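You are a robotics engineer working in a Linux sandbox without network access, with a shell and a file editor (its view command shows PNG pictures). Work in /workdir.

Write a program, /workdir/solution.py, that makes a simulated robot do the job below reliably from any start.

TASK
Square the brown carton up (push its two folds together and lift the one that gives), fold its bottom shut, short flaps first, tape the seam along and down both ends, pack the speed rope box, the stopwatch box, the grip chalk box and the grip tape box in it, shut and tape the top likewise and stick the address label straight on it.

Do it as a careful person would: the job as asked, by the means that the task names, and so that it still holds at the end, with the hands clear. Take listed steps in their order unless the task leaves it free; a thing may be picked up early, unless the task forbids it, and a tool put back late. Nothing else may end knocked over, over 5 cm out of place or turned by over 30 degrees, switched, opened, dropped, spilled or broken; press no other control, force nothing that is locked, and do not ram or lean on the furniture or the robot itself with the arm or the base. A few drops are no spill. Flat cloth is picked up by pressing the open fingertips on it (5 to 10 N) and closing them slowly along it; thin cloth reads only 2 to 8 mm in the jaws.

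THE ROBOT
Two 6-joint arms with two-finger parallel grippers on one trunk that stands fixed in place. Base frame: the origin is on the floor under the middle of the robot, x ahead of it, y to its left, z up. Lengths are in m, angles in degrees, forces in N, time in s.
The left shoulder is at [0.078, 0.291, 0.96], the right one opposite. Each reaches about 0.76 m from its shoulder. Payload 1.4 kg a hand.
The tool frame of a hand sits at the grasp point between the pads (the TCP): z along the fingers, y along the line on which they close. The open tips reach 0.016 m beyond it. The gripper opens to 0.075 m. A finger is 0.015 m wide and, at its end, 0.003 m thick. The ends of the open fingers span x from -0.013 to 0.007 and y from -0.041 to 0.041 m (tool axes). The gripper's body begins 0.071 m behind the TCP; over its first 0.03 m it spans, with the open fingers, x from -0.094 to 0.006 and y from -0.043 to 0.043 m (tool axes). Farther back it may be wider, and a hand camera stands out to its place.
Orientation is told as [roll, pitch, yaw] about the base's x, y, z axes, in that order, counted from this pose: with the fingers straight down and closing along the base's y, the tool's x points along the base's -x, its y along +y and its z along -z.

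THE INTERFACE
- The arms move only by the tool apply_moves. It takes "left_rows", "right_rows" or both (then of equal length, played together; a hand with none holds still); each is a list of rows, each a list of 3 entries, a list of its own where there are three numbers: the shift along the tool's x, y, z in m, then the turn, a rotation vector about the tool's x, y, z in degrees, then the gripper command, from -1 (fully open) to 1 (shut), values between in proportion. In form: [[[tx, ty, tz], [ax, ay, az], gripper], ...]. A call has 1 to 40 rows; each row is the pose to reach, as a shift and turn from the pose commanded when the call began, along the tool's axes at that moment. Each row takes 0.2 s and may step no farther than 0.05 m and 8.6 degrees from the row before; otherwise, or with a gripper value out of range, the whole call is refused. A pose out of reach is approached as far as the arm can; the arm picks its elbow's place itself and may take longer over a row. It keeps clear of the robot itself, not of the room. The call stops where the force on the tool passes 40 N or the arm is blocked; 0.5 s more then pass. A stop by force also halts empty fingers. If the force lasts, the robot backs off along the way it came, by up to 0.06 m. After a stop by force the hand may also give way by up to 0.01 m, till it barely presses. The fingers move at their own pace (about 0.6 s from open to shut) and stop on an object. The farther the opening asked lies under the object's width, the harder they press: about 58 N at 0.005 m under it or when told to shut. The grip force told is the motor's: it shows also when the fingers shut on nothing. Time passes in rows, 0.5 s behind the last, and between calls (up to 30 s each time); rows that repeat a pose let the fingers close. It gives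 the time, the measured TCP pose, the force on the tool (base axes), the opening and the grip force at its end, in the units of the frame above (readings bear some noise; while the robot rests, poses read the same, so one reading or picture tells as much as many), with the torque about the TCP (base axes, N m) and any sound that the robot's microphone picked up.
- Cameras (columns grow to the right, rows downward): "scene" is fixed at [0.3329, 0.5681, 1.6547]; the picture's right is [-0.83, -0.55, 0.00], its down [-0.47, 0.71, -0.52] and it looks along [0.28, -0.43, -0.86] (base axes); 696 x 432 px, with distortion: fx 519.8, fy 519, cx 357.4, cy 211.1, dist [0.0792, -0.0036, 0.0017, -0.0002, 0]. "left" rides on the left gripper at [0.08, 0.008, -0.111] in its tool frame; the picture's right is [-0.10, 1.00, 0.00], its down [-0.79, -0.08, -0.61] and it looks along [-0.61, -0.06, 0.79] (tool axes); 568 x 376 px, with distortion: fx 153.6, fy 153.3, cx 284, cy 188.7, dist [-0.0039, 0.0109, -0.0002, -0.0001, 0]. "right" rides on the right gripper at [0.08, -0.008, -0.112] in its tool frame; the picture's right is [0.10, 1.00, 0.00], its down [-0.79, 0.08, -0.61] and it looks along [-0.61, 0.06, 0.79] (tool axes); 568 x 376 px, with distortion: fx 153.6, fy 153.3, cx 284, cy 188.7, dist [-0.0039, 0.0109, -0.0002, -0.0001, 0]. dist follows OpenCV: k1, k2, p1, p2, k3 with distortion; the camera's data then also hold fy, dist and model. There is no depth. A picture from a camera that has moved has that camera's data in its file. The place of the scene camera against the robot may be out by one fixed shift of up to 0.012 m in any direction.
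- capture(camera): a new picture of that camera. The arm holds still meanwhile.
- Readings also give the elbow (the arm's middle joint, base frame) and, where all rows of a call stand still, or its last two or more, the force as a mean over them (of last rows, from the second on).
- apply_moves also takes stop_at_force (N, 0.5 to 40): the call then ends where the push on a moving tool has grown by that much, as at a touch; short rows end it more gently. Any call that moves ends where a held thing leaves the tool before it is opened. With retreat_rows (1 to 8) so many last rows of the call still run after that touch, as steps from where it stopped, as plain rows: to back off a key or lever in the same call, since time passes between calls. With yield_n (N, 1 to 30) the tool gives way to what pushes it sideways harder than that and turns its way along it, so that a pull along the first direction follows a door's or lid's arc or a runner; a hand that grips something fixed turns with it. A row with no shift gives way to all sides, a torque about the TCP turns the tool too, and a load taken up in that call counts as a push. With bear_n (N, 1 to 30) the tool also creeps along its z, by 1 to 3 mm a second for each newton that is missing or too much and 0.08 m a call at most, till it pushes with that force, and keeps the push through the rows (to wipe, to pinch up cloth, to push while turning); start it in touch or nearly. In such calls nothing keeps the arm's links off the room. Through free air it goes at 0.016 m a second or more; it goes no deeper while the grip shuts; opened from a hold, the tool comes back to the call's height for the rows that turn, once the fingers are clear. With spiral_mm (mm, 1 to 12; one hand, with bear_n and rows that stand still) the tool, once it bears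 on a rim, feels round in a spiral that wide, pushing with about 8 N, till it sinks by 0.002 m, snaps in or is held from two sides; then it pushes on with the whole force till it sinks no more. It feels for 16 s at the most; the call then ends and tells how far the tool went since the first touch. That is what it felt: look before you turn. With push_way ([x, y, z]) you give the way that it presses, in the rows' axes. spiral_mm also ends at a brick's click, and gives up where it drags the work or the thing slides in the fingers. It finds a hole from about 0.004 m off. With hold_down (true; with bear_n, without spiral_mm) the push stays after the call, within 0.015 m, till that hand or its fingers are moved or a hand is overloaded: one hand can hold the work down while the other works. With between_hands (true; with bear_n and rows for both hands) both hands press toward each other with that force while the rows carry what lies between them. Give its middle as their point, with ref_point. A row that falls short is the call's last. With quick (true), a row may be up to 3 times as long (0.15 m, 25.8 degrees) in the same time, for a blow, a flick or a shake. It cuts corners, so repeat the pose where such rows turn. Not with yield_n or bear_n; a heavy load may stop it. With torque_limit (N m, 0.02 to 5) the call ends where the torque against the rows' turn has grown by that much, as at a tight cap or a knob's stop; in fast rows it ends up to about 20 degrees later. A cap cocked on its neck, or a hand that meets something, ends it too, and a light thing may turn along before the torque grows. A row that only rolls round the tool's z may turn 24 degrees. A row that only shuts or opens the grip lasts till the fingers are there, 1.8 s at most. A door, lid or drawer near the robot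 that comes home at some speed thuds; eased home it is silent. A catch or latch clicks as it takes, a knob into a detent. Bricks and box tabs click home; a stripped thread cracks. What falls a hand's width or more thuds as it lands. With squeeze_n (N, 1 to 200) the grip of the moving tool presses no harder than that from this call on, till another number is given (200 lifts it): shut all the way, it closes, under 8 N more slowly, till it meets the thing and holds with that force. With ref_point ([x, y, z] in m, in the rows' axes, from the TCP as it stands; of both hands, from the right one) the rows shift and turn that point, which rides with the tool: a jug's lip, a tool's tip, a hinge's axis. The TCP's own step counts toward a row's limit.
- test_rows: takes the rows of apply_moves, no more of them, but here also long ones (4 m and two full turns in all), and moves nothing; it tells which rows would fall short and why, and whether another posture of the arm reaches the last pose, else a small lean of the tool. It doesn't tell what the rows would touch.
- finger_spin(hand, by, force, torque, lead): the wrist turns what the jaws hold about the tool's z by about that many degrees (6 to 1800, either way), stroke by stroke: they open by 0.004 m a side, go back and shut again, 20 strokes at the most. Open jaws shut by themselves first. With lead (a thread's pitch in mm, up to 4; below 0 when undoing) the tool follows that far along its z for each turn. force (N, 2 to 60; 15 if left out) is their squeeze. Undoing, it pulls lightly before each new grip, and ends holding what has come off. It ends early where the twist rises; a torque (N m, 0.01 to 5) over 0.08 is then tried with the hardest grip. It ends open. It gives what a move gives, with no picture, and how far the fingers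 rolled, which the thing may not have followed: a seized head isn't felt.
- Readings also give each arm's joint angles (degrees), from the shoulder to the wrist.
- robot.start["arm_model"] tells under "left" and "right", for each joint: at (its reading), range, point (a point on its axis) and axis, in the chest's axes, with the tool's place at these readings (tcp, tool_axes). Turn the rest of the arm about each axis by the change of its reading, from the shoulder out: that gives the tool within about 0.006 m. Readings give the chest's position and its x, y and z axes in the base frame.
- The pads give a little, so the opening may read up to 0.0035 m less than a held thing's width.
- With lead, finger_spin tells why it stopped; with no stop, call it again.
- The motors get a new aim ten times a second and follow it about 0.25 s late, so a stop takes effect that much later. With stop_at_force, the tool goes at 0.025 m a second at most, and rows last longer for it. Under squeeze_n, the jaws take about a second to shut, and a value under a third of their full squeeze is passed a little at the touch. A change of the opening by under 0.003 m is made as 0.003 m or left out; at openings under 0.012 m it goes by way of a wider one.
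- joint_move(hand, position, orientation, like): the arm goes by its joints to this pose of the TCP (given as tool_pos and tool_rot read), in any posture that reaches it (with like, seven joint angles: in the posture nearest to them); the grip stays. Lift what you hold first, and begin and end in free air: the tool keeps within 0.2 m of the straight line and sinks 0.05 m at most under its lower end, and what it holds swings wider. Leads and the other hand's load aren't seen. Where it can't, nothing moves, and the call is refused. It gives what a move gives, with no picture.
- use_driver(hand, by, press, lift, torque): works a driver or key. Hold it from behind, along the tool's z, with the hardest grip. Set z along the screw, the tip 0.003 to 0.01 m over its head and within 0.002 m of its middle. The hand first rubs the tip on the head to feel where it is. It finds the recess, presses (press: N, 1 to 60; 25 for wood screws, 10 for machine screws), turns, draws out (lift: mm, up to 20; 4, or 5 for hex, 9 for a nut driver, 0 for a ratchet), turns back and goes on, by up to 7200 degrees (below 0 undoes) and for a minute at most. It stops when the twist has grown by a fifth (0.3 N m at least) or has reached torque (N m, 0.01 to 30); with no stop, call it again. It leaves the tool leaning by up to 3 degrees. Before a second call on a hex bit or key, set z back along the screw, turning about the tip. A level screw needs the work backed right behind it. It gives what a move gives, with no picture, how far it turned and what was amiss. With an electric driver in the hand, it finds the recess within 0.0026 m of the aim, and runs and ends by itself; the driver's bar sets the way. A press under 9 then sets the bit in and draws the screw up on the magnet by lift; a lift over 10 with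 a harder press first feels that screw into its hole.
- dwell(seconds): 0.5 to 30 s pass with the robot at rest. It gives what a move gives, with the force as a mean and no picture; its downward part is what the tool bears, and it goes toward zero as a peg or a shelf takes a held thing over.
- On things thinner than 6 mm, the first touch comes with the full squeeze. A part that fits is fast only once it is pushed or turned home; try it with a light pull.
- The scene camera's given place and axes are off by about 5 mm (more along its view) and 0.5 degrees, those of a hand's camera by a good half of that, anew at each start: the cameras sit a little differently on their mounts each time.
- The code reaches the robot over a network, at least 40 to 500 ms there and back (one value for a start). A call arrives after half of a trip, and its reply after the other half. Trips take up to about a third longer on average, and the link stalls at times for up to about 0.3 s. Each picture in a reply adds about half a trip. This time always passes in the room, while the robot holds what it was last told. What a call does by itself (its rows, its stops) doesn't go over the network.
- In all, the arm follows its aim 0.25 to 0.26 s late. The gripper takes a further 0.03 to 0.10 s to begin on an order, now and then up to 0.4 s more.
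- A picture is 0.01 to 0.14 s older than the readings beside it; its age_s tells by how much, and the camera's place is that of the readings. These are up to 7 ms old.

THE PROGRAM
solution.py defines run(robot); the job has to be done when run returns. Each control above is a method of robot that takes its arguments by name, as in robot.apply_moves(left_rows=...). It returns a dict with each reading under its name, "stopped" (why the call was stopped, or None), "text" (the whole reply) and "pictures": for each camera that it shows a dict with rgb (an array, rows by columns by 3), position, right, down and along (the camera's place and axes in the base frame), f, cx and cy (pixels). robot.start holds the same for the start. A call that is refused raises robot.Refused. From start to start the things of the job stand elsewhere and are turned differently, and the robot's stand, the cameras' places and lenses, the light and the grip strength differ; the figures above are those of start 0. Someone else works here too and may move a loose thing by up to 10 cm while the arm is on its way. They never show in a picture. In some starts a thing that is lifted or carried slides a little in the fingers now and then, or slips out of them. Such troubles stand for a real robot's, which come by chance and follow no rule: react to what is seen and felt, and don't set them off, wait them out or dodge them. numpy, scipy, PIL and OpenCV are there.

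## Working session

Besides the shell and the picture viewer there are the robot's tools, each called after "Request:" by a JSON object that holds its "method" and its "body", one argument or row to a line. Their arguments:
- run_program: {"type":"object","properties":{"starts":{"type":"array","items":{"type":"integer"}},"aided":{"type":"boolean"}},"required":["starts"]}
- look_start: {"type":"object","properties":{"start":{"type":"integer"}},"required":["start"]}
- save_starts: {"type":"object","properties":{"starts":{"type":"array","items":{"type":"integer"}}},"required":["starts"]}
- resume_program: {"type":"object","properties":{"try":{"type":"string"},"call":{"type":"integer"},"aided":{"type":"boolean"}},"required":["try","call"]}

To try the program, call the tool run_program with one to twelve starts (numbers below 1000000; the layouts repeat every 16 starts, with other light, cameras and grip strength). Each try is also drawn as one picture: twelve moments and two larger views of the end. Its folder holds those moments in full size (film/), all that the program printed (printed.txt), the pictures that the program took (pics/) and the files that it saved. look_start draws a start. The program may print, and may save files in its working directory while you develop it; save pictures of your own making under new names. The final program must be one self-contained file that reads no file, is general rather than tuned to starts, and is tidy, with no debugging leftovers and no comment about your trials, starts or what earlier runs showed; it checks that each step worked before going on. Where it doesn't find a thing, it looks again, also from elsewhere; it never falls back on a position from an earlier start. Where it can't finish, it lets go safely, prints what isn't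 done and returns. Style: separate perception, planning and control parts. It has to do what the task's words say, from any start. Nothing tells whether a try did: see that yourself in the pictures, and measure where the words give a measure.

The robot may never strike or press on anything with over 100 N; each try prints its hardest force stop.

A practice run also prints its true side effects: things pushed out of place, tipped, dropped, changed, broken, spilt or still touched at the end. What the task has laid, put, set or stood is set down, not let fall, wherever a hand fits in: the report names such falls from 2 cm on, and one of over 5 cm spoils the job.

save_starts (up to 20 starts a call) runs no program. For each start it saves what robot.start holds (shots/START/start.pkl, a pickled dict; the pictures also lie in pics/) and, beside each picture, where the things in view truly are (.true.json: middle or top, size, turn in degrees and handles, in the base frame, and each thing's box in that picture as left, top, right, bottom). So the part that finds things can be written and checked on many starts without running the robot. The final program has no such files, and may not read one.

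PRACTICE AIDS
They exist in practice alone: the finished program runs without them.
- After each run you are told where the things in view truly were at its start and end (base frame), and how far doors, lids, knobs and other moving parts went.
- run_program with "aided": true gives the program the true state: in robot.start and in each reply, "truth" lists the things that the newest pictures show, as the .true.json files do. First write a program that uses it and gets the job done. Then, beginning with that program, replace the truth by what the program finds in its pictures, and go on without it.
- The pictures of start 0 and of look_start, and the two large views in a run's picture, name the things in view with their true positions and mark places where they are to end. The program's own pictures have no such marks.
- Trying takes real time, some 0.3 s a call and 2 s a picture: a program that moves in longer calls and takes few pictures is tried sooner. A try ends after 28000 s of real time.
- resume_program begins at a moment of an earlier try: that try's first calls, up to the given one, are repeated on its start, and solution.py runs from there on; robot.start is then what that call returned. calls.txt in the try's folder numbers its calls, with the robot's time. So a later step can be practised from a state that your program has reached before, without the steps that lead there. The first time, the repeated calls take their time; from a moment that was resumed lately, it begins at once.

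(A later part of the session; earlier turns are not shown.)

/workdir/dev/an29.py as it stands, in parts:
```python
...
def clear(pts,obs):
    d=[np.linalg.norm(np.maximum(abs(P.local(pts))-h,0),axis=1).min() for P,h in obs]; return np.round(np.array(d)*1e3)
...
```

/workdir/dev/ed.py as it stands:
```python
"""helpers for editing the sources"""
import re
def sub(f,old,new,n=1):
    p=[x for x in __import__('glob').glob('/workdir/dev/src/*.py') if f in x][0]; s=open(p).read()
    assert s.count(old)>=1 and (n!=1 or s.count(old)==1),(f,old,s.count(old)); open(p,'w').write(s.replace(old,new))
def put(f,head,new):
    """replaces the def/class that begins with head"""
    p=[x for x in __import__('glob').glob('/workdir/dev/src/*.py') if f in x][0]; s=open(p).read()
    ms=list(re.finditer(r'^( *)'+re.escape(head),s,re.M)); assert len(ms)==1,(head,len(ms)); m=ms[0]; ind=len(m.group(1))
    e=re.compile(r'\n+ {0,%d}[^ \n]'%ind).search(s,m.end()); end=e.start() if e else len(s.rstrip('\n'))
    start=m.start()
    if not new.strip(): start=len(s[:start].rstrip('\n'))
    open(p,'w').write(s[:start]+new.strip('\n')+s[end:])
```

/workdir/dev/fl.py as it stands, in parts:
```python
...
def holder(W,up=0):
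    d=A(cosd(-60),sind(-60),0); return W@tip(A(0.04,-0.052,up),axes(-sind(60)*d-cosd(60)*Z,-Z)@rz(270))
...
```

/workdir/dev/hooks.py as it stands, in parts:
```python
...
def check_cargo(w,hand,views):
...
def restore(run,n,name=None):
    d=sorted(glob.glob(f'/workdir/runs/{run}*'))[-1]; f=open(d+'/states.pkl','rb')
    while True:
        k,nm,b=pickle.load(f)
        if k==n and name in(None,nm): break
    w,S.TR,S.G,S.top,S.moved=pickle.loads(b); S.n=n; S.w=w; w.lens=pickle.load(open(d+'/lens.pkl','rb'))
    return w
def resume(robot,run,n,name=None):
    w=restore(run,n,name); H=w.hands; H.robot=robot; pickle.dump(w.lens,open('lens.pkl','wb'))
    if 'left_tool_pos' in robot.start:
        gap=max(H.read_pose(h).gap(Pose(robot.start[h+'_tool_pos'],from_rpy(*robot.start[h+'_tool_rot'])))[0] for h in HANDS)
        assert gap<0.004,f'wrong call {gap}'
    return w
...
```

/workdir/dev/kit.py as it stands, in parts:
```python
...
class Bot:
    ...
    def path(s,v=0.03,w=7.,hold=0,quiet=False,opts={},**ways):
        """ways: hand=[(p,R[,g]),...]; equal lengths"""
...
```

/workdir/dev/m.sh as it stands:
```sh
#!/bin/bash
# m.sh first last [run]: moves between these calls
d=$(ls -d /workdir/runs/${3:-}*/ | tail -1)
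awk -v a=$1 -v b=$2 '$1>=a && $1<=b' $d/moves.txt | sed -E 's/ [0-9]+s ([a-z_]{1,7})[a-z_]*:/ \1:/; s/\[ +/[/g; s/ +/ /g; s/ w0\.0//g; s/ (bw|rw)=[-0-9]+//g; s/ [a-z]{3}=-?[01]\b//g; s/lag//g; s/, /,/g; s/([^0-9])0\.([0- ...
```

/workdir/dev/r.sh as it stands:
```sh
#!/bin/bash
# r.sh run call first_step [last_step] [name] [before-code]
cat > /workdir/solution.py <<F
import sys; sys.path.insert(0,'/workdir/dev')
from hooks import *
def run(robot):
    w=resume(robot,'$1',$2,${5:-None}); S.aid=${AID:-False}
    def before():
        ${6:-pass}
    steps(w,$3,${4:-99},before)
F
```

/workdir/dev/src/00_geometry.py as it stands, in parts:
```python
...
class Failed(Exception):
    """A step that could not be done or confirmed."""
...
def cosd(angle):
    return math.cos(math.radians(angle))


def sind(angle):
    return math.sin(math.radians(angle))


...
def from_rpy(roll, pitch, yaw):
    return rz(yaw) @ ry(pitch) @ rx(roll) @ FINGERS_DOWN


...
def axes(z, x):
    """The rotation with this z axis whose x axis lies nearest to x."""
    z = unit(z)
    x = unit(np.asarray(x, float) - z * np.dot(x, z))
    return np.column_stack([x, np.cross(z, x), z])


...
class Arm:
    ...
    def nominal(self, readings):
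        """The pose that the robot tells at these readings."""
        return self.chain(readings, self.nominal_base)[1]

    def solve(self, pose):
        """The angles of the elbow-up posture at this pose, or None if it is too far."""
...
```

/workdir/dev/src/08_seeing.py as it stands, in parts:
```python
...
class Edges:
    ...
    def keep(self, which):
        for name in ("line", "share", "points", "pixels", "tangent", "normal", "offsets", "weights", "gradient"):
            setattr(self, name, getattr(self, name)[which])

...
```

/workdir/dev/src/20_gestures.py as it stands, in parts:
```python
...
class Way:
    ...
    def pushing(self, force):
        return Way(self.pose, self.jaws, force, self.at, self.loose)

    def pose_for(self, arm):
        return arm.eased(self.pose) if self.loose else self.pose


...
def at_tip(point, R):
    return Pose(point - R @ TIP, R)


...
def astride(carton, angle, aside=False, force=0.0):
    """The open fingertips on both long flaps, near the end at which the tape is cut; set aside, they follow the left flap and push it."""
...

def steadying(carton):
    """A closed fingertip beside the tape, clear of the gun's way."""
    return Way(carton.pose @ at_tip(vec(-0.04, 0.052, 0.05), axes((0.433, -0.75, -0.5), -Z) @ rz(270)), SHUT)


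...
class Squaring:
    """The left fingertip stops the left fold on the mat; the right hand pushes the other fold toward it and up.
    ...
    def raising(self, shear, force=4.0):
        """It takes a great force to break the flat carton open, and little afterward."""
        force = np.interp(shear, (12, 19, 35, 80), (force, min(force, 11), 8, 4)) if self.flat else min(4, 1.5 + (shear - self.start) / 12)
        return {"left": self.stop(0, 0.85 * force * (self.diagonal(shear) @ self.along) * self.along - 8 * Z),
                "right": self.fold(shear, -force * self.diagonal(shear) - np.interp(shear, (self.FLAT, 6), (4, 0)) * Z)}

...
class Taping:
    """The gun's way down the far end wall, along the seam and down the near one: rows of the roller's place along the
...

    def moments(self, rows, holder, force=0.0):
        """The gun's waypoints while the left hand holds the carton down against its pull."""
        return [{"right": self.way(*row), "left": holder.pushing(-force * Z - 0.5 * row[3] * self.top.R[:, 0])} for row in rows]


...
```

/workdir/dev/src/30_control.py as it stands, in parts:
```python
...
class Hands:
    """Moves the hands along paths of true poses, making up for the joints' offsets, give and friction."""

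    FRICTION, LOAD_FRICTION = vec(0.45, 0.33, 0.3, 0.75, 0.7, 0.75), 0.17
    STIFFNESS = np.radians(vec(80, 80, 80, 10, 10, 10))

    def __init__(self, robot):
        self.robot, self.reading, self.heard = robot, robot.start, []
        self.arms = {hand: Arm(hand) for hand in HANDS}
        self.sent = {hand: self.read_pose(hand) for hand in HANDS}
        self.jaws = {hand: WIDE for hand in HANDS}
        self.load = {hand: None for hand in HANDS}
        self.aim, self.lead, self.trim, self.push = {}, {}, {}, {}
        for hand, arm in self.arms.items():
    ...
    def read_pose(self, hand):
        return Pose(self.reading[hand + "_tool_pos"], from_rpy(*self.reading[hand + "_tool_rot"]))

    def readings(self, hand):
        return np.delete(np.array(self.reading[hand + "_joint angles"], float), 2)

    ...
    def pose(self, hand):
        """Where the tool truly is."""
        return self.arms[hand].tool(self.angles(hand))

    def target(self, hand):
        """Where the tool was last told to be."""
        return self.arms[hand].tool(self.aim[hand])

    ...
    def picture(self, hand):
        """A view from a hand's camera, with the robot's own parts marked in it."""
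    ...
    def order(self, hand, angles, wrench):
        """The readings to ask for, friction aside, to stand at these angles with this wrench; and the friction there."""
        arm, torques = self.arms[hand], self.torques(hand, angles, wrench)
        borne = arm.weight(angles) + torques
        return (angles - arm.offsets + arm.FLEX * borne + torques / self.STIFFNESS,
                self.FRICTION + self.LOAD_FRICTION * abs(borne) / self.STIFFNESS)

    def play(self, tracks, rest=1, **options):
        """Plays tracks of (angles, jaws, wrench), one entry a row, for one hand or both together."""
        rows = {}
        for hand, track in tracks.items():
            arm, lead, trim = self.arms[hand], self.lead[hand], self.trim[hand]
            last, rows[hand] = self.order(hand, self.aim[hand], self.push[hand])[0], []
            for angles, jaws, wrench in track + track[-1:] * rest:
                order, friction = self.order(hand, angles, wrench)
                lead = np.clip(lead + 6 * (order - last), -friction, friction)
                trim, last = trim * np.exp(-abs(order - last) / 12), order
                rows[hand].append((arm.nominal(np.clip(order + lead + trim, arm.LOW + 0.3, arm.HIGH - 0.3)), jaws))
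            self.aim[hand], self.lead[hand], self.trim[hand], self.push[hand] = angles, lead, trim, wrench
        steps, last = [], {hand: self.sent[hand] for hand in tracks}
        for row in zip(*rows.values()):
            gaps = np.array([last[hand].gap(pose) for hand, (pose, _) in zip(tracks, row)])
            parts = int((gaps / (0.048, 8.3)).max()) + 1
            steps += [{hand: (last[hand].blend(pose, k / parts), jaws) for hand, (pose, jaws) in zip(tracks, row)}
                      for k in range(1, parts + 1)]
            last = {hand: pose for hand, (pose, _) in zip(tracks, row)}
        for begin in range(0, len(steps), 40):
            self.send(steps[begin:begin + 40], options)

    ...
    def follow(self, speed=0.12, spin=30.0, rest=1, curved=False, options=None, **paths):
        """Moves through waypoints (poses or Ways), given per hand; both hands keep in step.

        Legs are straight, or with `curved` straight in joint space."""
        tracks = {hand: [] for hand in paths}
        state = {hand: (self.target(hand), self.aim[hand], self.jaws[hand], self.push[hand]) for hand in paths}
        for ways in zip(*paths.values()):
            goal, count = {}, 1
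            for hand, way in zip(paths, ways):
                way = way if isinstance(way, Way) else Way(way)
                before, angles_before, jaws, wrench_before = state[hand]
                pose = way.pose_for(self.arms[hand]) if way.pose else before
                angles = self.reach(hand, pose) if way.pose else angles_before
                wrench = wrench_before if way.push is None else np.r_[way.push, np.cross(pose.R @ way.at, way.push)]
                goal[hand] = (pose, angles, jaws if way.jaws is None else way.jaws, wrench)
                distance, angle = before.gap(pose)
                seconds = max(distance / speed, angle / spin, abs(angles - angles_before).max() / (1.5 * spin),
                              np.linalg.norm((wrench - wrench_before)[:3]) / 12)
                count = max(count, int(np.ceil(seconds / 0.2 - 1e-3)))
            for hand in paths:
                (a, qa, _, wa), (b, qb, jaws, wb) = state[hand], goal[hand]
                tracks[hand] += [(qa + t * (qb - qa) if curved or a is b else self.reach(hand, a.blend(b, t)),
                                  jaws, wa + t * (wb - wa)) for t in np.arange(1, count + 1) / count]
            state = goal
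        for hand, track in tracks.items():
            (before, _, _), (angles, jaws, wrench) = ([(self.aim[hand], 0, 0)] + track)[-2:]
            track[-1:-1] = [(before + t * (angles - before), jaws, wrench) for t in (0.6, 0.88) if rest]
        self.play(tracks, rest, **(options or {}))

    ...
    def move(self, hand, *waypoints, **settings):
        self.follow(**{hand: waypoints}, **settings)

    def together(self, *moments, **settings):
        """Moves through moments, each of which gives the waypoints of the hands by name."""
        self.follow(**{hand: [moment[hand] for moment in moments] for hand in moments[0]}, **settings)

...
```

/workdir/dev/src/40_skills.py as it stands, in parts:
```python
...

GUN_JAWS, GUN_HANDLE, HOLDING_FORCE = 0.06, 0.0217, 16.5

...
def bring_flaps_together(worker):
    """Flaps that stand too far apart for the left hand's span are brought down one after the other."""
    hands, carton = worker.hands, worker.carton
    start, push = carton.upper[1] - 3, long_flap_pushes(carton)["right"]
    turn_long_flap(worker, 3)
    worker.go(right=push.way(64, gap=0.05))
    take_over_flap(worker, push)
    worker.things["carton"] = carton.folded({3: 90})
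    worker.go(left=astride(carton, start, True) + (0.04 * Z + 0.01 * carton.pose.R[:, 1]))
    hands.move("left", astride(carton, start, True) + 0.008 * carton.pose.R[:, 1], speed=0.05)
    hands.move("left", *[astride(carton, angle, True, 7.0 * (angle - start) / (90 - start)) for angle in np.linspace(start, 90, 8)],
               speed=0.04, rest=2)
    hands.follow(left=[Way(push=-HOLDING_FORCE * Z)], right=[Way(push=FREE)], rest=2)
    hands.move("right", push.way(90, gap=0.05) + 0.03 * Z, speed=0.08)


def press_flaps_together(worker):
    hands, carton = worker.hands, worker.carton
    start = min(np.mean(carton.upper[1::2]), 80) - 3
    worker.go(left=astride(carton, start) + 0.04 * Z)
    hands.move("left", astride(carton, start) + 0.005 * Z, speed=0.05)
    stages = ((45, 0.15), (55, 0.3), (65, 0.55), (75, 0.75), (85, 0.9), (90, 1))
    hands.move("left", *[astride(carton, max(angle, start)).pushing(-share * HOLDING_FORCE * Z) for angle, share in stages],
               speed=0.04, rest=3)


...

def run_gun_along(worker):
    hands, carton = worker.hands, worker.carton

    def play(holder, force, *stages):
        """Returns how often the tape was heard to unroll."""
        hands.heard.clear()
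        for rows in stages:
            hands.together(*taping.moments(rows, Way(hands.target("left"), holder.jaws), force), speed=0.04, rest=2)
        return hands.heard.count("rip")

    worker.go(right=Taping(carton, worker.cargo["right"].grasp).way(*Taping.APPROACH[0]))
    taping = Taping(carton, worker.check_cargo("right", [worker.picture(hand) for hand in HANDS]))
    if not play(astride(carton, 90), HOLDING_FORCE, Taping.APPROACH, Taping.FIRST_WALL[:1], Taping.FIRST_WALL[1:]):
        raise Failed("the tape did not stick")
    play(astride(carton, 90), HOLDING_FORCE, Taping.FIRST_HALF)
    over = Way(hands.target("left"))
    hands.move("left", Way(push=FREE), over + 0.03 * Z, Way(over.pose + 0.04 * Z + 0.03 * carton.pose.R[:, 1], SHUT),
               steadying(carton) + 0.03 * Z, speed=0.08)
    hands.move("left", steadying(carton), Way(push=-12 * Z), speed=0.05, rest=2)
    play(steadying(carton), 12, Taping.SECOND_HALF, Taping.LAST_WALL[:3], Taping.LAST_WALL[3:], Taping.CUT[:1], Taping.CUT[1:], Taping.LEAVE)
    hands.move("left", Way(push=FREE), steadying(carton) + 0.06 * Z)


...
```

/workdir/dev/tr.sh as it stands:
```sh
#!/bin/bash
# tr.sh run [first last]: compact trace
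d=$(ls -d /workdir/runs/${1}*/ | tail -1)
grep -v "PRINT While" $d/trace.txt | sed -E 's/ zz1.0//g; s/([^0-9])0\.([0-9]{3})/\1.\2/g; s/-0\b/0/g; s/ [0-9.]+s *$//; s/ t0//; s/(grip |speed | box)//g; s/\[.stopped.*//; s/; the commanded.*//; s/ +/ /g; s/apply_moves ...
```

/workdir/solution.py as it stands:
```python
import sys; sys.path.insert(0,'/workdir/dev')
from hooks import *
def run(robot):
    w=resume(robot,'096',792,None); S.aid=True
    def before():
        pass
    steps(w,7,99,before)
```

```bash
cd /workdir; dev/m.sh 805 813 097; dev/m.sh 828 834 097; grep -h "blocked" runs/09*/trace.txt | cut -c1-150 | sort | uniq | head -20; grep -n "hold_fl" runs/092*/moves.txt | head -5 | cut -c1-200; ls runs/097*/; sed -n 805,812p runs/097*/calls.txt | cut -c1-300
```

```text
805 take_ov:337 r [2 3 0] F[1 1 -10] | [.477,-.152,.772] y150 t90 btf=24 ftf=90 ltf=90 lw=90 rtf=90
806 bring_f:457 l [1 0 0] F[0 0 0] w75.0 | [.477,-.152,.772] y150 t90 btf=24 ftf=90 ltf=90 lw=90 rtf=90
807 bring_f:458 l [-1 2 0] F[0 0 0] w75.0 | [.477,-.152,.772] y150 t90 btf=24 ftf=90 ltf=90 lw=90 rtf=90
808 bring_f:459 l [5 2 1] F[1 -1 -8] w46.8 | [.477,-.152,.772] y150 t90 btf=90 ftf=90 ltf=90 lw=90 rtf=90
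809 bring_f:461 l [3 5 -4] F[1 0 -18] w46.8 r [-1 1 -1] F[0 0 -1] | [.477,-.152,.772] y150 t90 btf=90 ftf=89 ltf=90 lw=90 rtf=90
812 tape_se:520 l [-1 1 -2] F[0 0 0] w46.8 | [.477,-.152,.772] y150 t90 btf=89 ftf=89 ltf=90 lw=90 rtf=90
813 tape_se:520 l [-1 1 -2] F[0 0 0] w58.8 | [.477,-.151,.772] y150 t90 btf=89 ftf=88 ltf=90 lw=90 rtf=90
828 take_ov:336 l [-2 -2 0] F[1 -2 -1] w12.0 | [.477,-.152,.772] y150 t90 btf=36 ftf=70 ltf=88 lw=90 rtf=88
829 take_ov:336 l [5 -3 27] F[-1 1 0] w11.7 | [.477,-.152,.772] y150 t90 btf=36 ftf=70 ltf=88 lw=90 rtf=88
830 take_ov:337 r [2 4 0] F[0 1 -9] | [.477,-.152,.772] y150 t90 btf=36 ftf=90 ltf=90 lw=90 rtf=90
831 bring_f:457 l [0 1 5] F[0 0 0] w74.7 | [.477,-.152,.772] y150 t90 btf=36 ftf=90 ltf=90 lw=90 rtf=90
832 bring_f:458 l [0 0 1] F[0 0 0] w74.7 | [.477,-.152,.772] y150 t90 btf=36 ftf=90 ltf=90 lw=90 rtf=90
833 bring_f:459 l [6 2 2] F[2 -1 -9] w47.1 | [.477,-.152,.772] y150 t90 btf=90 ftf=90 ltf=90 lw=90 rtf=90
834 bring_f:461 l [3 7 -5] F[2 0 -19] w46.8 r [0 1 -1] F[0 0 0] | [.477,-.152,.772] y150 t90 btf=90 ftf=90 ltf=90 lw=90 rtf=90
   !! 184 apply_moves stopped in row 4 (left hand): the arm was blocked; the commanded pose is now the measured one ['stopped in row 4 (left hand): th
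   !! 809 apply_moves stopped in row 10 (left hand): the arm was blocked (hand on something outside); the commanded pose is now the measured one ['sto
   !! 809 apply_moves stopped in row 8 (left hand): the arm was blocked (hand on something outside); the commanded pose is now the measured one ['stop
   !! 819 apply_moves stopped in row 22 (left hand): the arm was blocked (hand on something outside); the commanded pose is now the measured one ['sto
   !! 834 apply_moves stopped in row 10 (left hand): the arm was blocked (hand on something outside); the commanded pose is now the measured one ['sto
   !! 834 apply_moves stopped in row 8 (left hand): the arm was blocked (hand on something outside); the commanded pose is now the measured one ['stop
   !! 859 apply_moves stopped in row 10 (left hand): the arm was blocked (hand on something outside); the commanded pose is now the measured one ['sto
   !! 859 apply_moves stopped in row 8 (left hand): the arm was blocked (hand on something outside); the commanded pose is now the measured one ['stop
   811 FAILED in bring_flaps_together: stopped in row 10 (left hand): the arm was blocked (hand on something outside); the commanded pose is now the m
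   811 FAILED in bring_flaps_together: stopped in row 8 (left hand): the arm was blocked (hand on something outside); the commanded pose is now the me
   836 FAILED in bring_flaps_together: stopped in row 10 (left hand): the arm was blocked (hand on something outside); the commanded pose is now the m
   836 FAILED in bring_flaps_together: stopped in row 8 (left hand): the arm was blocked (hand on something outside); the commanded pose is now the me
   861 FAILED in bring_flaps_together: stopped in row 10 (left hand): the arm was blocked (hand on something outside); the commanded pose is now the m
   861 FAILED in bring_flaps_together: stopped in row 8 (left hand): the arm was blocked (hand on something outside); the commanded pose is now the me
   PRINT While trying to fold a short flap: stopped in row 4 (left hand): the arm was blocked; the commanded pose is now the measured one
   PRINT While trying to tape the seam: stopped in row 10 (left hand): the arm was blocked (hand on something outside); the commanded pose is now the 
   PRINT While trying to tape the seam: stopped in row 22 (left hand): the arm was blocked (hand on something outside); the commanded pose is now the 
   PRINT While trying to tape the seam: stopped in row 8 (left hand): the arm was blocked (hand on something outside); the commanded pose is now the m
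  186 FAILED in crease_short_flap: stopped in row 4 (left hand): the arm was blocked; the commanded pose is now the measured one
  811 FAILED in hold_flaps_shut: stopped in row 10 (left hand): the arm was blocked (hand on something outside); the commanded pose is now the measure
calls.txt
film
film.png
lens.pkl
looks
moves.txt
pics
printed.txt
solution.py
states.pkl
trace.txt
805 2029.2 s apply_moves
806 2033.9 s apply_moves
807 2036.4 s apply_moves
808 2040.7 s apply_moves
809 2043.6 s apply_moves
810 2044.6 s joint_move
811 2045.7 s joint_move
812 2047.3 s apply_moves
```

```bash
cd /workdir/dev; export OMP_NUM_THREADS=1 OPENBLAS_NUM_THREADS=1; grep -n "take_gun\|run_gun" ../runs/092*/trace.txt ../runs/091*/trace.txt ../runs/095*/trace.txt| cut -c1-100; cat > q.py <<'E'
from hooks import *
import re
for run in ('091','092','095'):
  for l in open(glob.glob(f'../runs/{run}*/trace.txt')[0]):
    if 'run_gun_along' in l and 'FAILED' not in l:
        n=int(l.split()[0]); w=restore(run,n,'run_gun_along'); H=w.hands
        print(run,n,H.sent['left'].gap(H.read_pose('left')),np.round(H.push['left'],1),np.round(H.aim['left']))
w=restore('097',792); H=w.hands; c=w.carton; arm=H.arms['left']
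for F in (12,14,16.5,21):
    way=astride(c,90); q=arm.solve(way.pose); wr=np.r_[-F*Z,np.cross(way.pose.R@TIP,-F*Z)]
    o,fr=H.order('left',q,wr); o0,_=H.order('left',q,0*wr)
    print(F,arm.nominal(o).gap(arm.nominal(o0)),arm.nominal(o+np.sign(o-o0)*fr).gap(arm.nominal(o0)),np.round(o-o0,1),np.round(q))
E
python q.py
```

```text
../runs/092_start3/trace.txt:1:309 715s take_gun
../runs/092_start3/trace.txt:3:315 732s run_gun_along
../runs/091_start3/trace.txt:55:   290 666s take_gun
../runs/091_start3/trace.txt:61: 309 715s take_gun
../runs/091_start3/trace.txt:63: 318 738s run_gun_along
../runs/095_start3/trace.txt:17: 842 2115s take_gun
../runs/095_start3/trace.txt:19: 851 2141s run_gun_along
../runs/095_start3/trace.txt:20:  851 FAILED in run_gun_along: the right hand cannot reach [0.678, 0
../runs/095_start3/trace.txt:26: 871 2195s take_gun
../runs/095_start3/trace.txt:27: 872 2199s run_gun_along
../runs/095_start3/trace.txt:28:  872 FAILED in run_gun_along: the right hand cannot reach [0.642, 0
091 318 (np.float64(0.10920755210117684), np.float64(19.892476892139953)) [  0.    0.  -16.    0.1   0.1   0. ] [45. 26. 95. 20. 98. 10.]
092 315 (np.float64(0.1089643924092987), np.float64(19.907271832023543)) [  0.    0.  -16.    0.1   0.1   0. ] [45. 26. 95. 20. 98. 10.]
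095 851 (np.float64(0.13828770332924714), np.float64(24.334059748429862)) [  0.    0.  -21.    0.    0.2   0. ] [ 44.  40.  89.  16. 111.  27.]
095 872 (np.float64(0.12558569073206952), np.float64(21.554200240397165)) [  0.    0.  -21.   -0.    0.2   0. ] [ 43.  42.  84.  25. 119.  41.]
12 (np.float64(0.0995982501831223), np.float64(17.570894623763497)) (np.float64(0.11436215226695245), np.float64(20.284505712811715)) [ 0.   4.7  3.2  9.6 -1.2  0. ] [43. 39. 91. 11. 99. 11.]
14 (np.float64(0.11546006943384948), np.float64(20.499234687805412)) (np.float64(0.12923712897496792), np.float64(23.249692434434508)) [ 0.   5.5  3.7 11.2 -1.4  0. ] [43. 39. 91. 11. 99. 11.]
16.5 (np.float64(0.1349525708078815), np.float64(24.159565914519447)) (np.float64(0.14850243960814885), np.float64(27.08741905480635)) [ 0.   6.5  4.4 13.2 -1.7  0. ] [43. 39. 91. 11. 99. 11.]
21 (np.float64(0.16904579097476616), np.float64(30.74784253615786)) (np.float64(0.18433010363031319), np.float64(34.30106778050214)) [ 0.   8.2  5.6 16.8 -2.2  0. ] [43. 39. 91. 11. 99. 11.]
```

```bash
cd /workdir/dev; export OMP_NUM_THREADS=1 OPENBLAS_NUM_THREADS=1; cat > q.py <<'E'
from hooks import *
for run,n in (('092',315),('095',851),('095',872),('095',842),('095',871)):
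        w=restore(run,n); H=w.hands
        print(run,n,np.round(H.sent['left'].gap(H.read_pose('left')),3),np.round(Arm('left').solve(H.sent['left'])-H.readings('left'),1),np.round(H.aim['left']))
E
python q.py; grep -h "blocked" ../runs/0[0-8]*/printed.txt ../runs/08*/trace.txt 2>/dev/null| cut -c1-170 | sort | uniq | head -20
```

```text
092 315 [ 0.109 19.907] [-0.   6.7  4.4  8.9 -1.3  0.5] [45. 26. 95. 20. 98. 10.]
095 851 [ 0.138 24.334] [ 0.6  8.4  5.4  9.9 -5.4  0. ] [ 44.  40.  89.  16. 111.  27.]
095 872 [ 0.126 21.554] [ 0.5  8.5  4.9  7.  -7.6  0.5] [ 43.  42.  84.  25. 119.  41.]
095 842 [ 0.139 24.259] [ 0.6  8.4  5.6  9.7 -5.5  0.3] [ 44.  40.  89.  16. 111.  27.]
095 871 [ 0.126 21.548] [ 0.5  8.5  4.9  7.  -7.6  0.5] [ 43.  42.  84.  25. 119.  41.]
   !! 102 apply_moves stopped in row 12 (right hand): the arm was blocked; the commanded pose is now the measured one ['stopped in row 12 (right hand): the arm was blocke
   !! 119 apply_moves stopped in row 12 (right hand): the arm was blocked; the commanded pose is now the measured one ['stopped in row 12 (right hand): the arm was blocke
   !! 137 apply_moves stopped in row 12 (right hand): the arm was blocked; the commanded pose is now the measured one ['stopped in row 12 (right hand): the arm was blocke
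   !! 140 apply_moves stopped in row 6 (right hand): the arm was blocked; the commanded pose is now the measured one ['stopped in row 6 (right hand): the arm was blocked;
   !! 83 apply_moves stopped in row 12 (right hand): the arm was blocked; the commanded pose is now the measured one ['stopped in row 12 (right hand): the arm was blocked
   !! 96 joint_move stopped (left hand): the arm was blocked (forearm on the other arm); the commanded pose is now the measured one ['stops so far: 1', 'stopped (left han
   !! 98 apply_moves stopped in row 1 (left hand): the arm was blocked (forearm on the other arm); the commanded pose is now the measured one ['stops so far: 2', 'stopped
   PRINT While trying to square the carton up: stopped in row 12 (right hand): the arm was blocked; the commanded pose is now the measured one
  104 FAILED in push_folds_together: stopped in row 12 (right hand): the arm was blocked; the commanded pose is now the measured one
  121 FAILED in push_folds_together: stopped in row 12 (right hand): the arm was blocked; the commanded pose is now the measured one
  139 FAILED in push_folds_together: stopped in row 12 (right hand): the arm was blocked; the commanded pose is now the measured one
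  85 FAILED in push_folds_together: stopped in row 12 (right hand): the arm was blocked; the commanded pose is now the measured one
While trying to square the carton up: stopped in row 12 (right hand): the arm was blocked; the commanded pose is now the measured one
sol.Failed: stopped in row 6 (right hand): the arm was blocked; the commanded pose is now the measured one
```

```bash
cd /workdir/dev; cat > ../solution.py <<'E'
import sys; sys.path.insert(0,'/workdir/dev')
from hooks import *
def run(robot):
    w=resume(robot,'080',36); H=w.hands; c=w.carton
    for hand,R,p in (('left',rz(-20)@axes((sind(40),0,-cosd(40)),-Z),vec(.47,.03,MAT+.007)),('left',from_rpy(-43,0,0),vec(.42,.03,MAT+.007)),('left',from_rpy(0,-15,0),vec(.47,.03,MAT+.007))):
        way=Way(at_tip(p,R),SHUT)
        w.go(**{hand:way+.03*Z}); H.move(hand,way.pushing(-4*Z),speed=.05)
        for F in np.arange(10,37,1.5):
            sent=None
            try:
                rs=H.resync; keep=[]
                H.resync=lambda h:(keep.append((Arm(hand).solve(H.sent[hand])-H.readings(hand),H.sent[hand].gap(H.read_pose(hand)))),rs(h))
                H.move(hand,Way(push=-F*Z)); H.resync=rs
                last=(F,np.round(Arm(hand).solve(H.sent[hand])-H.readings(hand),1),np.round(H.sent[hand].gap(H.read_pose(hand)),3),H.reading[hand+'_ft_force'])
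            except Failed as e:
                H.resync=rs; print('ok',last); print('STOP',F,np.round(keep[0][0],1),np.round(keep[0][1],3),str(e)[:70]); break
        else: print('never',last)
        H.move(hand,Way(push=FREE),way+.04*Z)
E
```

```text
(no output)
```

Request:
{"method": "resume_program", "body": {
  "try": "080_start3",
  "call": 36
}}

```text
start 3: the program ran to its end; ended at 147 s after 52 calls; force stops 0; side effects: none; picture: runs/098_start3/film.png
truly, at the start (base frame, m): brown carton middle [0.482, -0.024, 0.724], turned -102.0 degrees; speed rope box middle [0.516, 0.324, 0.738], turned 65.0 degrees; brown carton inside top [0.441, -0.016, 0.8], turned -102.0 degrees; stopwatch box middle [0.387, 0.178, 0.735], turned 100.0 degrees; grip chalk box middle [0.701, -0.032, 0.738], turned -16.0 degrees; grip tape box middle [0.638, 0.22, 0.737], turned 117.0 degrees; address label middle [0.746, -0.263, 0.795], turned -77.0 degrees; brown carton back bottom flap middle [0.367, -0.153, 0.733], turned to 0.0 degrees (shut 90.0, open 0.0); brown carton left bottom flap middle [0.406, 0.017, 0.73], turned to 0.0 degrees (shut 90.0, open 0.0); brown carton back wall middle [0.451, -0.171, 0.733], turned to 178.0 degrees (shut 90.0, open 0.0); brown carton front bottom flap middle [0.397, -0.007, 0.724], turned to 0.0 degrees (shut 90.0, open 0.0); brown carton left wall middle [0.487, 0.0, 0.73], turned to 2.0 degrees (shut 90.0, open 0.0); brown carton back top flap middle [0.536, -0.189, 0.733], turned to 0.0 degrees (shut 90.0, open 0.0); brown carton left top flap middle [0.568, -0.016, 0.73], turned to 0.0 degrees (shut 90.0, open 0.0); brown carton front top flap middle [0.567, -0.042, 0.724], turned to 0.0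 degrees (shut 90.0, open 0.0); red tape gun middle [0.51, -0.42, 0.749], turned 1.0 degrees
truly, at the end (base frame, m): brown carton middle [0.486, -0.028, 0.724], turned -103.0 degrees; speed rope box middle [0.516, 0.324, 0.738], turned 65.0 degrees; brown carton inside top [0.445, -0.019, 0.8], turned -103.0 degrees; stopwatch box middle [0.387, 0.178, 0.735], turned 100.0 degrees; grip chalk box middle [0.701, -0.032, 0.738], turned -16.0 degrees; grip tape box middle [0.638, 0.22, 0.737], turned 117.0 degrees; address label middle [0.746, -0.263, 0.795], turned -77.0 degrees; brown carton left wall middle [0.491, -0.004, 0.73], turned to 2.0 degrees (shut 90.0, open 0.0); brown carton left bottom flap middle [0.411, 0.014, 0.73], turned to 0.3 degrees (shut 90.0, open 0.0); brown carton front bottom flap middle [0.401, -0.01, 0.724], turned to 0.0 degrees (shut 90.0, open 0.0); brown carton left top flap middle [0.572, -0.022, 0.73], turned to 0.0 degrees (shut 90.0, open 0.0); brown carton front top flap middle [0.57, -0.047, 0.724], turned to 0.0 degrees (shut 90.0, open 0.0); brown carton back wall middle [0.453, -0.175, 0.733], turned to 178.0 degrees (shut 90.0, open 0.0); brown carton back bottom flap middle [0.369, -0.156, 0.733], turned to 0.0 degrees (shut 90.0, open 0.0); brown carton right wall middle [0.448, -0.199, 0.726], turned to 2.0 degrees (shut 90.0, open 0.0); brown carton right bottom flap middle [0.367, -0.181, 0.726], turned to -0.0 degrees (shut 90.0, open 0.0)
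truly, parts that move: brown carton back bottom flap turns from 90 (shut) to 0 (open) degrees: 0 at the start, 0 to 0 on the way, 0 at the end; brown carton left bottom flap turns from 90 (shut) to 0 (open) degrees: 0 at the start, 0 to 0.4 on the way, 0.3 at the end; brown carton back wall turns from 90 (shut) to 0 (open) degrees: 178 at the start, 178 to 178 on the way, 178 at the end; brown carton front bottom flap turns from 90 (shut) to 0 (open) degrees: 0 at the start, 0 to 0 on the way, 0 at the end; brown carton left wall turns from 90 (shut) to 0 (open) degrees: 2 at the start, 2 to 2.1 on the way, 2 at the end; brown carton back top flap turns from 90 (shut) to 0 (open) degrees: 0 at the start, 0 to 0 on the way, 0 at the end; brown carton left top flap turns from 90 (shut) to 0 (open) degrees: 0 at the start, 0 to 0 on the way, 0 at the end; brown carton front top flap turns from 90 (shut) to 0 (open) degrees: 0 at the start, 0 to 0 on the way, 0 at the end
ok (np.float64(17.5), array([ 0. ,  7.4,  3.5, 13.5, -2.6,  1. ]), array([ 0.139, 24.38 ]), [-2.0, 2.3, 21.9])
STOP 19.0 [ 0.2  8.2  4.2 15.4 -2.8  0.8] [ 0.158 27.866] stopped in row 4 (left hand): the arm was blocked (hand on something o
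ok (np.float64(31.0), array([ 0. ,  9.8,  4.3,  3.4, 27.4, -6.5]), array([ 0.159, 31.502]), [-1.1, -0.1, 34.5])
STOP 32.5 [ 0.  11.1  5.1  3.5 30.1 -6.9] [ 0.179 34.953] stopped in row 3 (left hand): the arm was blocked; the commanded pose 
ok (np.float64(28.0), array([ 0.2,  9.7,  5.1,  2. , -1. ,  0.8]), array([ 0.12 , 16.853]), [3.7, -1.1, 28.7])
STOP 29.5 [ 0.2 11.2  6.1  2.3 -0.9  0.8] [ 0.139 19.492] stopped in row 4 (left hand): the arm was blocked (hand on something o
```

```bash
cd /workdir/dev; cat > e1.py <<'E'
from ed import *
sub('30','''    STIFFNESS = np.radians(vec(80, 80, 80, 10, 10, 10))
''','''    STIFFNESS, GREATEST_GIVE = np.radians(vec(80, 80, 80, 10, 10, 10)), vec(9.6, 9.6, 9.6, 13, 25, 13)
''')
sub('30','''    def play(self, tracks''','''    def bearable(self, hand, angles, wrench):
        """As much of the wrench as the joints can exert without the robot taking the arm for blocked."""
        idle, friction = self.order(hand, angles, np.zeros(6))
        give = (1 + self.LOAD_FRICTION) * abs(self.order(hand, angles, wrench)[0] - idle)
        return wrench / max(1, (give / (self.GREATEST_GIVE - friction)).max())

    def play(self, tracks''')
sub('30','''                goal[hand] = (pose, angles, jaws if way.jaws is None else way.jaws, wrench)
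''','''                goal[hand] = (pose, angles, jaws if way.jaws is None else way.jaws, self.bearable(hand, angles, wrench))
''')
sub('40','0.06, 0.0217, 16.5','0.06, 0.0217, 16')
E
python e1.py
cat > q.py <<'E'
from hooks import *
w=restore('097',792); H=w.hands; c=w.carton; arm=H.arms['left']
for c in (w.carton,restore('092',315).carton):
  for way,F in ((astride(c,90),16),(steadying(c),12)):
    q=arm.solve(way.pose); wr=np.r_[-F*Z,np.cross(way.pose.R@TIP,-F*Z)]
    print(F,H.bearable('left',q,wr)[:3],np.round(H.order('left',q,wr)[0]-H.order('left',q,0*wr)[0],1))
w=restore('080',36); H=w.hands; s=Squaring(w.carton)
for sh,F in ((10,21),(10,27)):
  for h,way in s.raising(sh,F).items():
    p=way.pose_for(H.arms[h]); q=H.arms[h].solve(p); wr=np.r_[way.push,np.cross(p.R@way.at,way.push)]
    print(h,F,np.round(way.push),np.round(H.bearable(h,q,wr)[:3]),np.round(H.order(h,q,wr)[0]-H.order(h,q,0*wr)[0],1))
E
python q.py;  AID=True ./r.sh 096 792 7
```

```text
16 [ -0.     -0.    -12.167] [ 0.   6.3  4.3 12.8 -1.6  0. ]
12 [ -0.  -0. -12.] [ 0.   4.6  2.5  3.5 11.  -2.8]
16 [ -0.     -0.    -12.123] [ 0.   5.8  4.5 12.9 -1.5  0. ]
12 [ -0.  -0. -12.] [ 0.   4.2  2.5  2.7 11.3 -2.8]
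left 21 [ -4. -17.  -8.] [ -4. -17.  -8.] [ 6.4  2.7  1.2 -2.3 -8.8  2.1]
right 21 [ 4. 21. -2.] [ 4. 21. -2.] [  5.7   0.5   0.4   0.4 -17.1   4.1]
left 27 [ -5. -22.  -8.] [ -4. -21.  -8.] [  8.3   2.7   1.2  -2.3 -13.2   3.1]
right 27 [ 5. 26. -2.] [ 5. 25. -2.] [  7.3   0.7   0.5   0.5 -22.    5.3]
```

```bash
cd /workdir/dev; cat > e1.py <<'E'
from ed import *
put('20','def moments','''    def moments(self, rows, holder):
        """The gun's waypoints while the left hand holds the carton down against its pull."""
        return [{"right": self.way(*row), "left": holder.pushing(holder.push - 0.5 * row[3] * self.top.R[:, 0])} for row in rows]
''')
sub('20','''@ rz(270)), SHUT)''','''@ rz(270)), SHUT, -12 * Z)''')
sub('20','''def steadying(carton):''','''def holding_down(carton):
    """The force of the hand astride the seam, a little along its fingers to spare the wrist."""
    return carton.pose.R @ vec(2.7, 0, -16)


def steadying(carton):''')
sub('40','GUN_JAWS, GUN_HANDLE, HOLDING_FORCE = 0.06, 0.0217, 16','GUN_JAWS, GUN_HANDLE = 0.06, 0.0217')
sub('40','left=[Way(push=-HOLDING_FORCE * Z)]','left=[Way(push=holding_down(carton))]')
sub('40','-share * HOLDING_FORCE * Z','share * holding_down(carton)')
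put('40','def run_gun_along','''def run_gun_along(worker):
    hands, carton = worker.hands, worker.carton

    def play(force, *stages):
        """Returns how often the tape was heard to unroll."""
        hands.heard.clear()
        for rows in stages:
            hands.together(*taping.moments(rows, Way(push=force)), speed=0.04, rest=2)
        return hands.heard.count("rip")

    worker.go(right=Taping(carton, worker.cargo["right"].grasp).way(*Taping.APPROACH[0]))
    taping = Taping(carton, worker.check_cargo("right", [worker.picture(hand) for hand in HANDS]))
    if not play(holding_down(carton), Taping.APPROACH, Taping.FIRST_WALL[:1], Taping.FIRST_WALL[1:]):
        raise Failed("the tape did not stick")
    play(holding_down(carton), Taping.FIRST_HALF)
    over, beside = Way(hands.target("left")), steadying(carton)
    hands.move("left", Way(push=FREE), over + 0.03 * Z, Way(over.pose + 0.04 * Z + 0.03 * carton.pose.R[:, 1], SHUT),
               beside + 0.03 * Z, speed=0.08)
    hands.move("left", beside.pushing(FREE), beside, speed=0.05, rest=2)
    play(beside.push, Taping.SECOND_HALF, Taping.LAST_WALL[:3], Taping.LAST_WALL[3:], Taping.CUT[:1], Taping.CUT[1:], Taping.LEAVE)
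    hands.move("left", Way(push=FREE), beside + 0.06 * Z)
''')
E
python e1.py; python q.py | head -0; cat > q.py <<'E'
from hooks import *
w=restore('097',792); H=w.hands; c=w.carton; arm=H.arms['left']
for c in (w.carton,restore('092',315).carton):
    way=astride(c,90); F=holding_down(c)
    q=arm.solve(way.pose); wr=np.r_[F,np.cross(way.pose.R@TIP,F)]
    print(F,H.bearable('left',q,wr)[:3])
E
python q.py
```

```text
[  2.356  -1.319 -16.   ] [  2.356  -1.319 -16.   ]
[  2.295  -1.422 -16.   ] [  2.295  -1.422 -16.   ]Exception ignored on flushing sys.stdout:
BrokenPipeError: [Errno 32] Broken pipe
```

Request:
{"method": "resume_program", "body": {
  "try": "096_start3",
  "call": 792,
  "aided": true
}}

```text
start 3: the program ran to its end; ended at 2316 s after 106 calls; force stops 0; side effects: none; picture: runs/099_start3/film.png
truly, at the start (base frame, m): brown carton middle [0.482, -0.024, 0.724], turned -102.0 degrees; speed rope box middle [0.516, 0.324, 0.738], turned 65.0 degrees; brown carton inside top [0.441, -0.016, 0.8], turned -102.0 degrees; stopwatch box middle [0.387, 0.178, 0.735], turned 100.0 degrees; grip chalk box middle [0.701, -0.032, 0.738], turned -16.0 degrees; grip tape box middle [0.638, 0.22, 0.737], turned 117.0 degrees; address label middle [0.746, -0.263, 0.795], turned -77.0 degrees; brown carton back bottom flap middle [0.367, -0.153, 0.733], turned to 0.0 degrees (shut 90.0, open 0.0); brown carton left bottom flap middle [0.406, 0.017, 0.73], turned to 0.0 degrees (shut 90.0, open 0.0); brown carton back wall middle [0.451, -0.171, 0.733], turned to 178.0 degrees (shut 90.0, open 0.0); brown carton front bottom flap middle [0.397, -0.007, 0.724], turned to 0.0 degrees (shut 90.0, open 0.0); brown carton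 left wall middle [0.487, 0.0, 0.73], turned to 2.0 degrees (shut 90.0, open 0.0); brown carton back top flap middle [0.536, -0.189, 0.733], turned to 0.0 degrees (shut 90.0, open 0.0); brown carton left top flap middle [0.568, -0.016, 0.73], turned to 0.0 degrees (shut 90.0, open 0.0); brown carton front top flap middle [0.567, -0.042, 0.724], turned to 0.0 degrees (shut 90.0, open 0.0); red tape gun middle [0.51, -0.42, 0.749], turned 1.0 degrees
truly, at the end (base frame, m): brown carton middle [0.477, -0.152, 0.772], turned 150.0 degrees; address label middle [0.497, -0.115, 0.822], turned -114.0 degrees; red tape gun middle [0.511, -0.425, 0.749], turned 1.0 degrees; brown carton front top flap middle [0.496, -0.119, 0.82], turned to 90.2 degrees (shut 90.0, open 0.0); brown carton left top flap middle [0.57, -0.117, 0.816], turned to 89.9 degrees (shut 90.0, open 0.0); brown carton right top flap middle [0.46, -0.054, 0.816], turned to 89.9 degrees (shut 90.0, open 0.0); brown carton back top flap middle [0.534, -0.052, 0.82], turned to 90.2 degrees (shut 90.0, open 0.0); game ball middle [0.405, -0.715, 0.733], turned 90.0 degrees; brown carton right wall middle [0.427, -0.035, 0.772], turned to 89.9 degrees (shut 90.0, open 0.0)
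truly, parts that move: brown carton back bottom flap turns from 90 (shut) to 0 (open) degrees: 0 at the start, 0 to 0 on the way, 0 at the end; brown carton left bottom flap turns from 90 (shut) to 0 (open) degrees: 0 at the start, 0 to 89.7 on the way, 89.7 at the end; brown carton back wall turns from 90 (shut) to 0 (open) degrees: 178 at the start, 90.1 to 178 on the way, 90.1 at the end; brown carton front bottom flap turns from 90 (shut) to 0 (open) degrees: 0 at the start, 0 to 90 on the way, 90 at the end; brown carton left wall turns from 90 (shut) to 0 (open) degrees: 2 at the start, 2 to 89.9 on the way, 89.9 at the end; brown carton back top flap turns from 90 (shut) to 0 (open) degrees: 0 at the start, 0 to 90.3 on the way, 90.2 at the end; brown carton left top flap turns from 90 (shut) to 0 (open) degrees: 0 at the start, 0 to 90 on the way, 89.9 at the end; brown carton front top flap turns from 90 (shut) to 0 (open) degrees: 0 at the start, -62.6 to 90.3 on the way, 90.2 at the end
DONE
```

```bash
cd /workdir; dev/tr.sh 099 | cut -c1-170
```

```text
792 1980s tape_seam
 792 1980s lay_gun_ready
 793 1984s hold_flaps_shut
 793 1984s bring_flaps_together
 793 1984s turn_long_flap 3
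 801 2019s take_over_flap
 ~812 carton 2v (.522,-.083,.772) y-30 sh91 up[90 90 90 90] sup0.29 ERR 0,1,0 y0.8 sh1 up[0 0 0 0]
 812 2046s take_gun
 ~815 tape gun 1v (.472,-.416,.749) y56 sup0.50 ERR 0,-3,0 y-1.1
 822 2074s run_gun_along
 true gun vs fit [ 0. 0. -5.] [0. 4. 0.]
 ~826 cargo tape gun moved [-1. 0. 4.] [0. -4. 0.] sup0.50 ERR(tool) [1. 0. 3.] tilt 95 mine 94
 !! 828 ['heard: rip, snap, rip']
 !! 829 ['heard: rip']
 !! 830 ['heard: rip, rip, rip']
 !! 833 ['heard: rip, rip, rip, rip']
 !! 834 ['heard: rip']
 !! 835 ['heard: rip']
 !! 836 ['heard: snap, rip, snap, rip, snap, rip']
 !! 837 ['heard: snap']
 840 2147s put_gun (.472,-.413,.749) y57
 ~847 tape gun 1v (.477,-.407,.749) y58 sup0.47 ERR 2,2,0 y0.6
 ~851 carton 2v NOT FOUND 0.4s true (.521,-.084,.772) y-30 sh90 up[nan 90 90 90]
851 2178s return_gun
 851 2178s shift_gun (.517,-.419,.749) y1 put the tape gun back
 851 2178s take_gun
 ~853 tape gun 1v NOT FOUND 0.2s true (.475,-.409,.749) y58
 858 2194s put_gun (.517,-.419,.749) y1
 ~864 tape gun 1v NOT FOUND 0.2s true (.518,-.424,.749) y1
864 2207s stick_label
 864 2207s lay_label
 864 2207s take_label
 ~866 label feeder 1v (.792,-.252,.756) y15 sup0.23 ERR -3,-1,0 y1.4
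 ~875 carton 2v (.519,-.086,.772) y-30 sh91 up[90 90 90 90] sup0.36 ERR -2,-2,0 y0.3 sh1 up[0 0 0 0]
 ~875 cargo address label moved [0. 0. 0.] [0. 0. 0.] sup0.00 ERR(tool) [ 3. -7. -3.] tilt 31 mine 10
 ~896 address label 2v NOT FOUND 0.2s true (.503,-.114,.822) y-24
896 2309s finish
```

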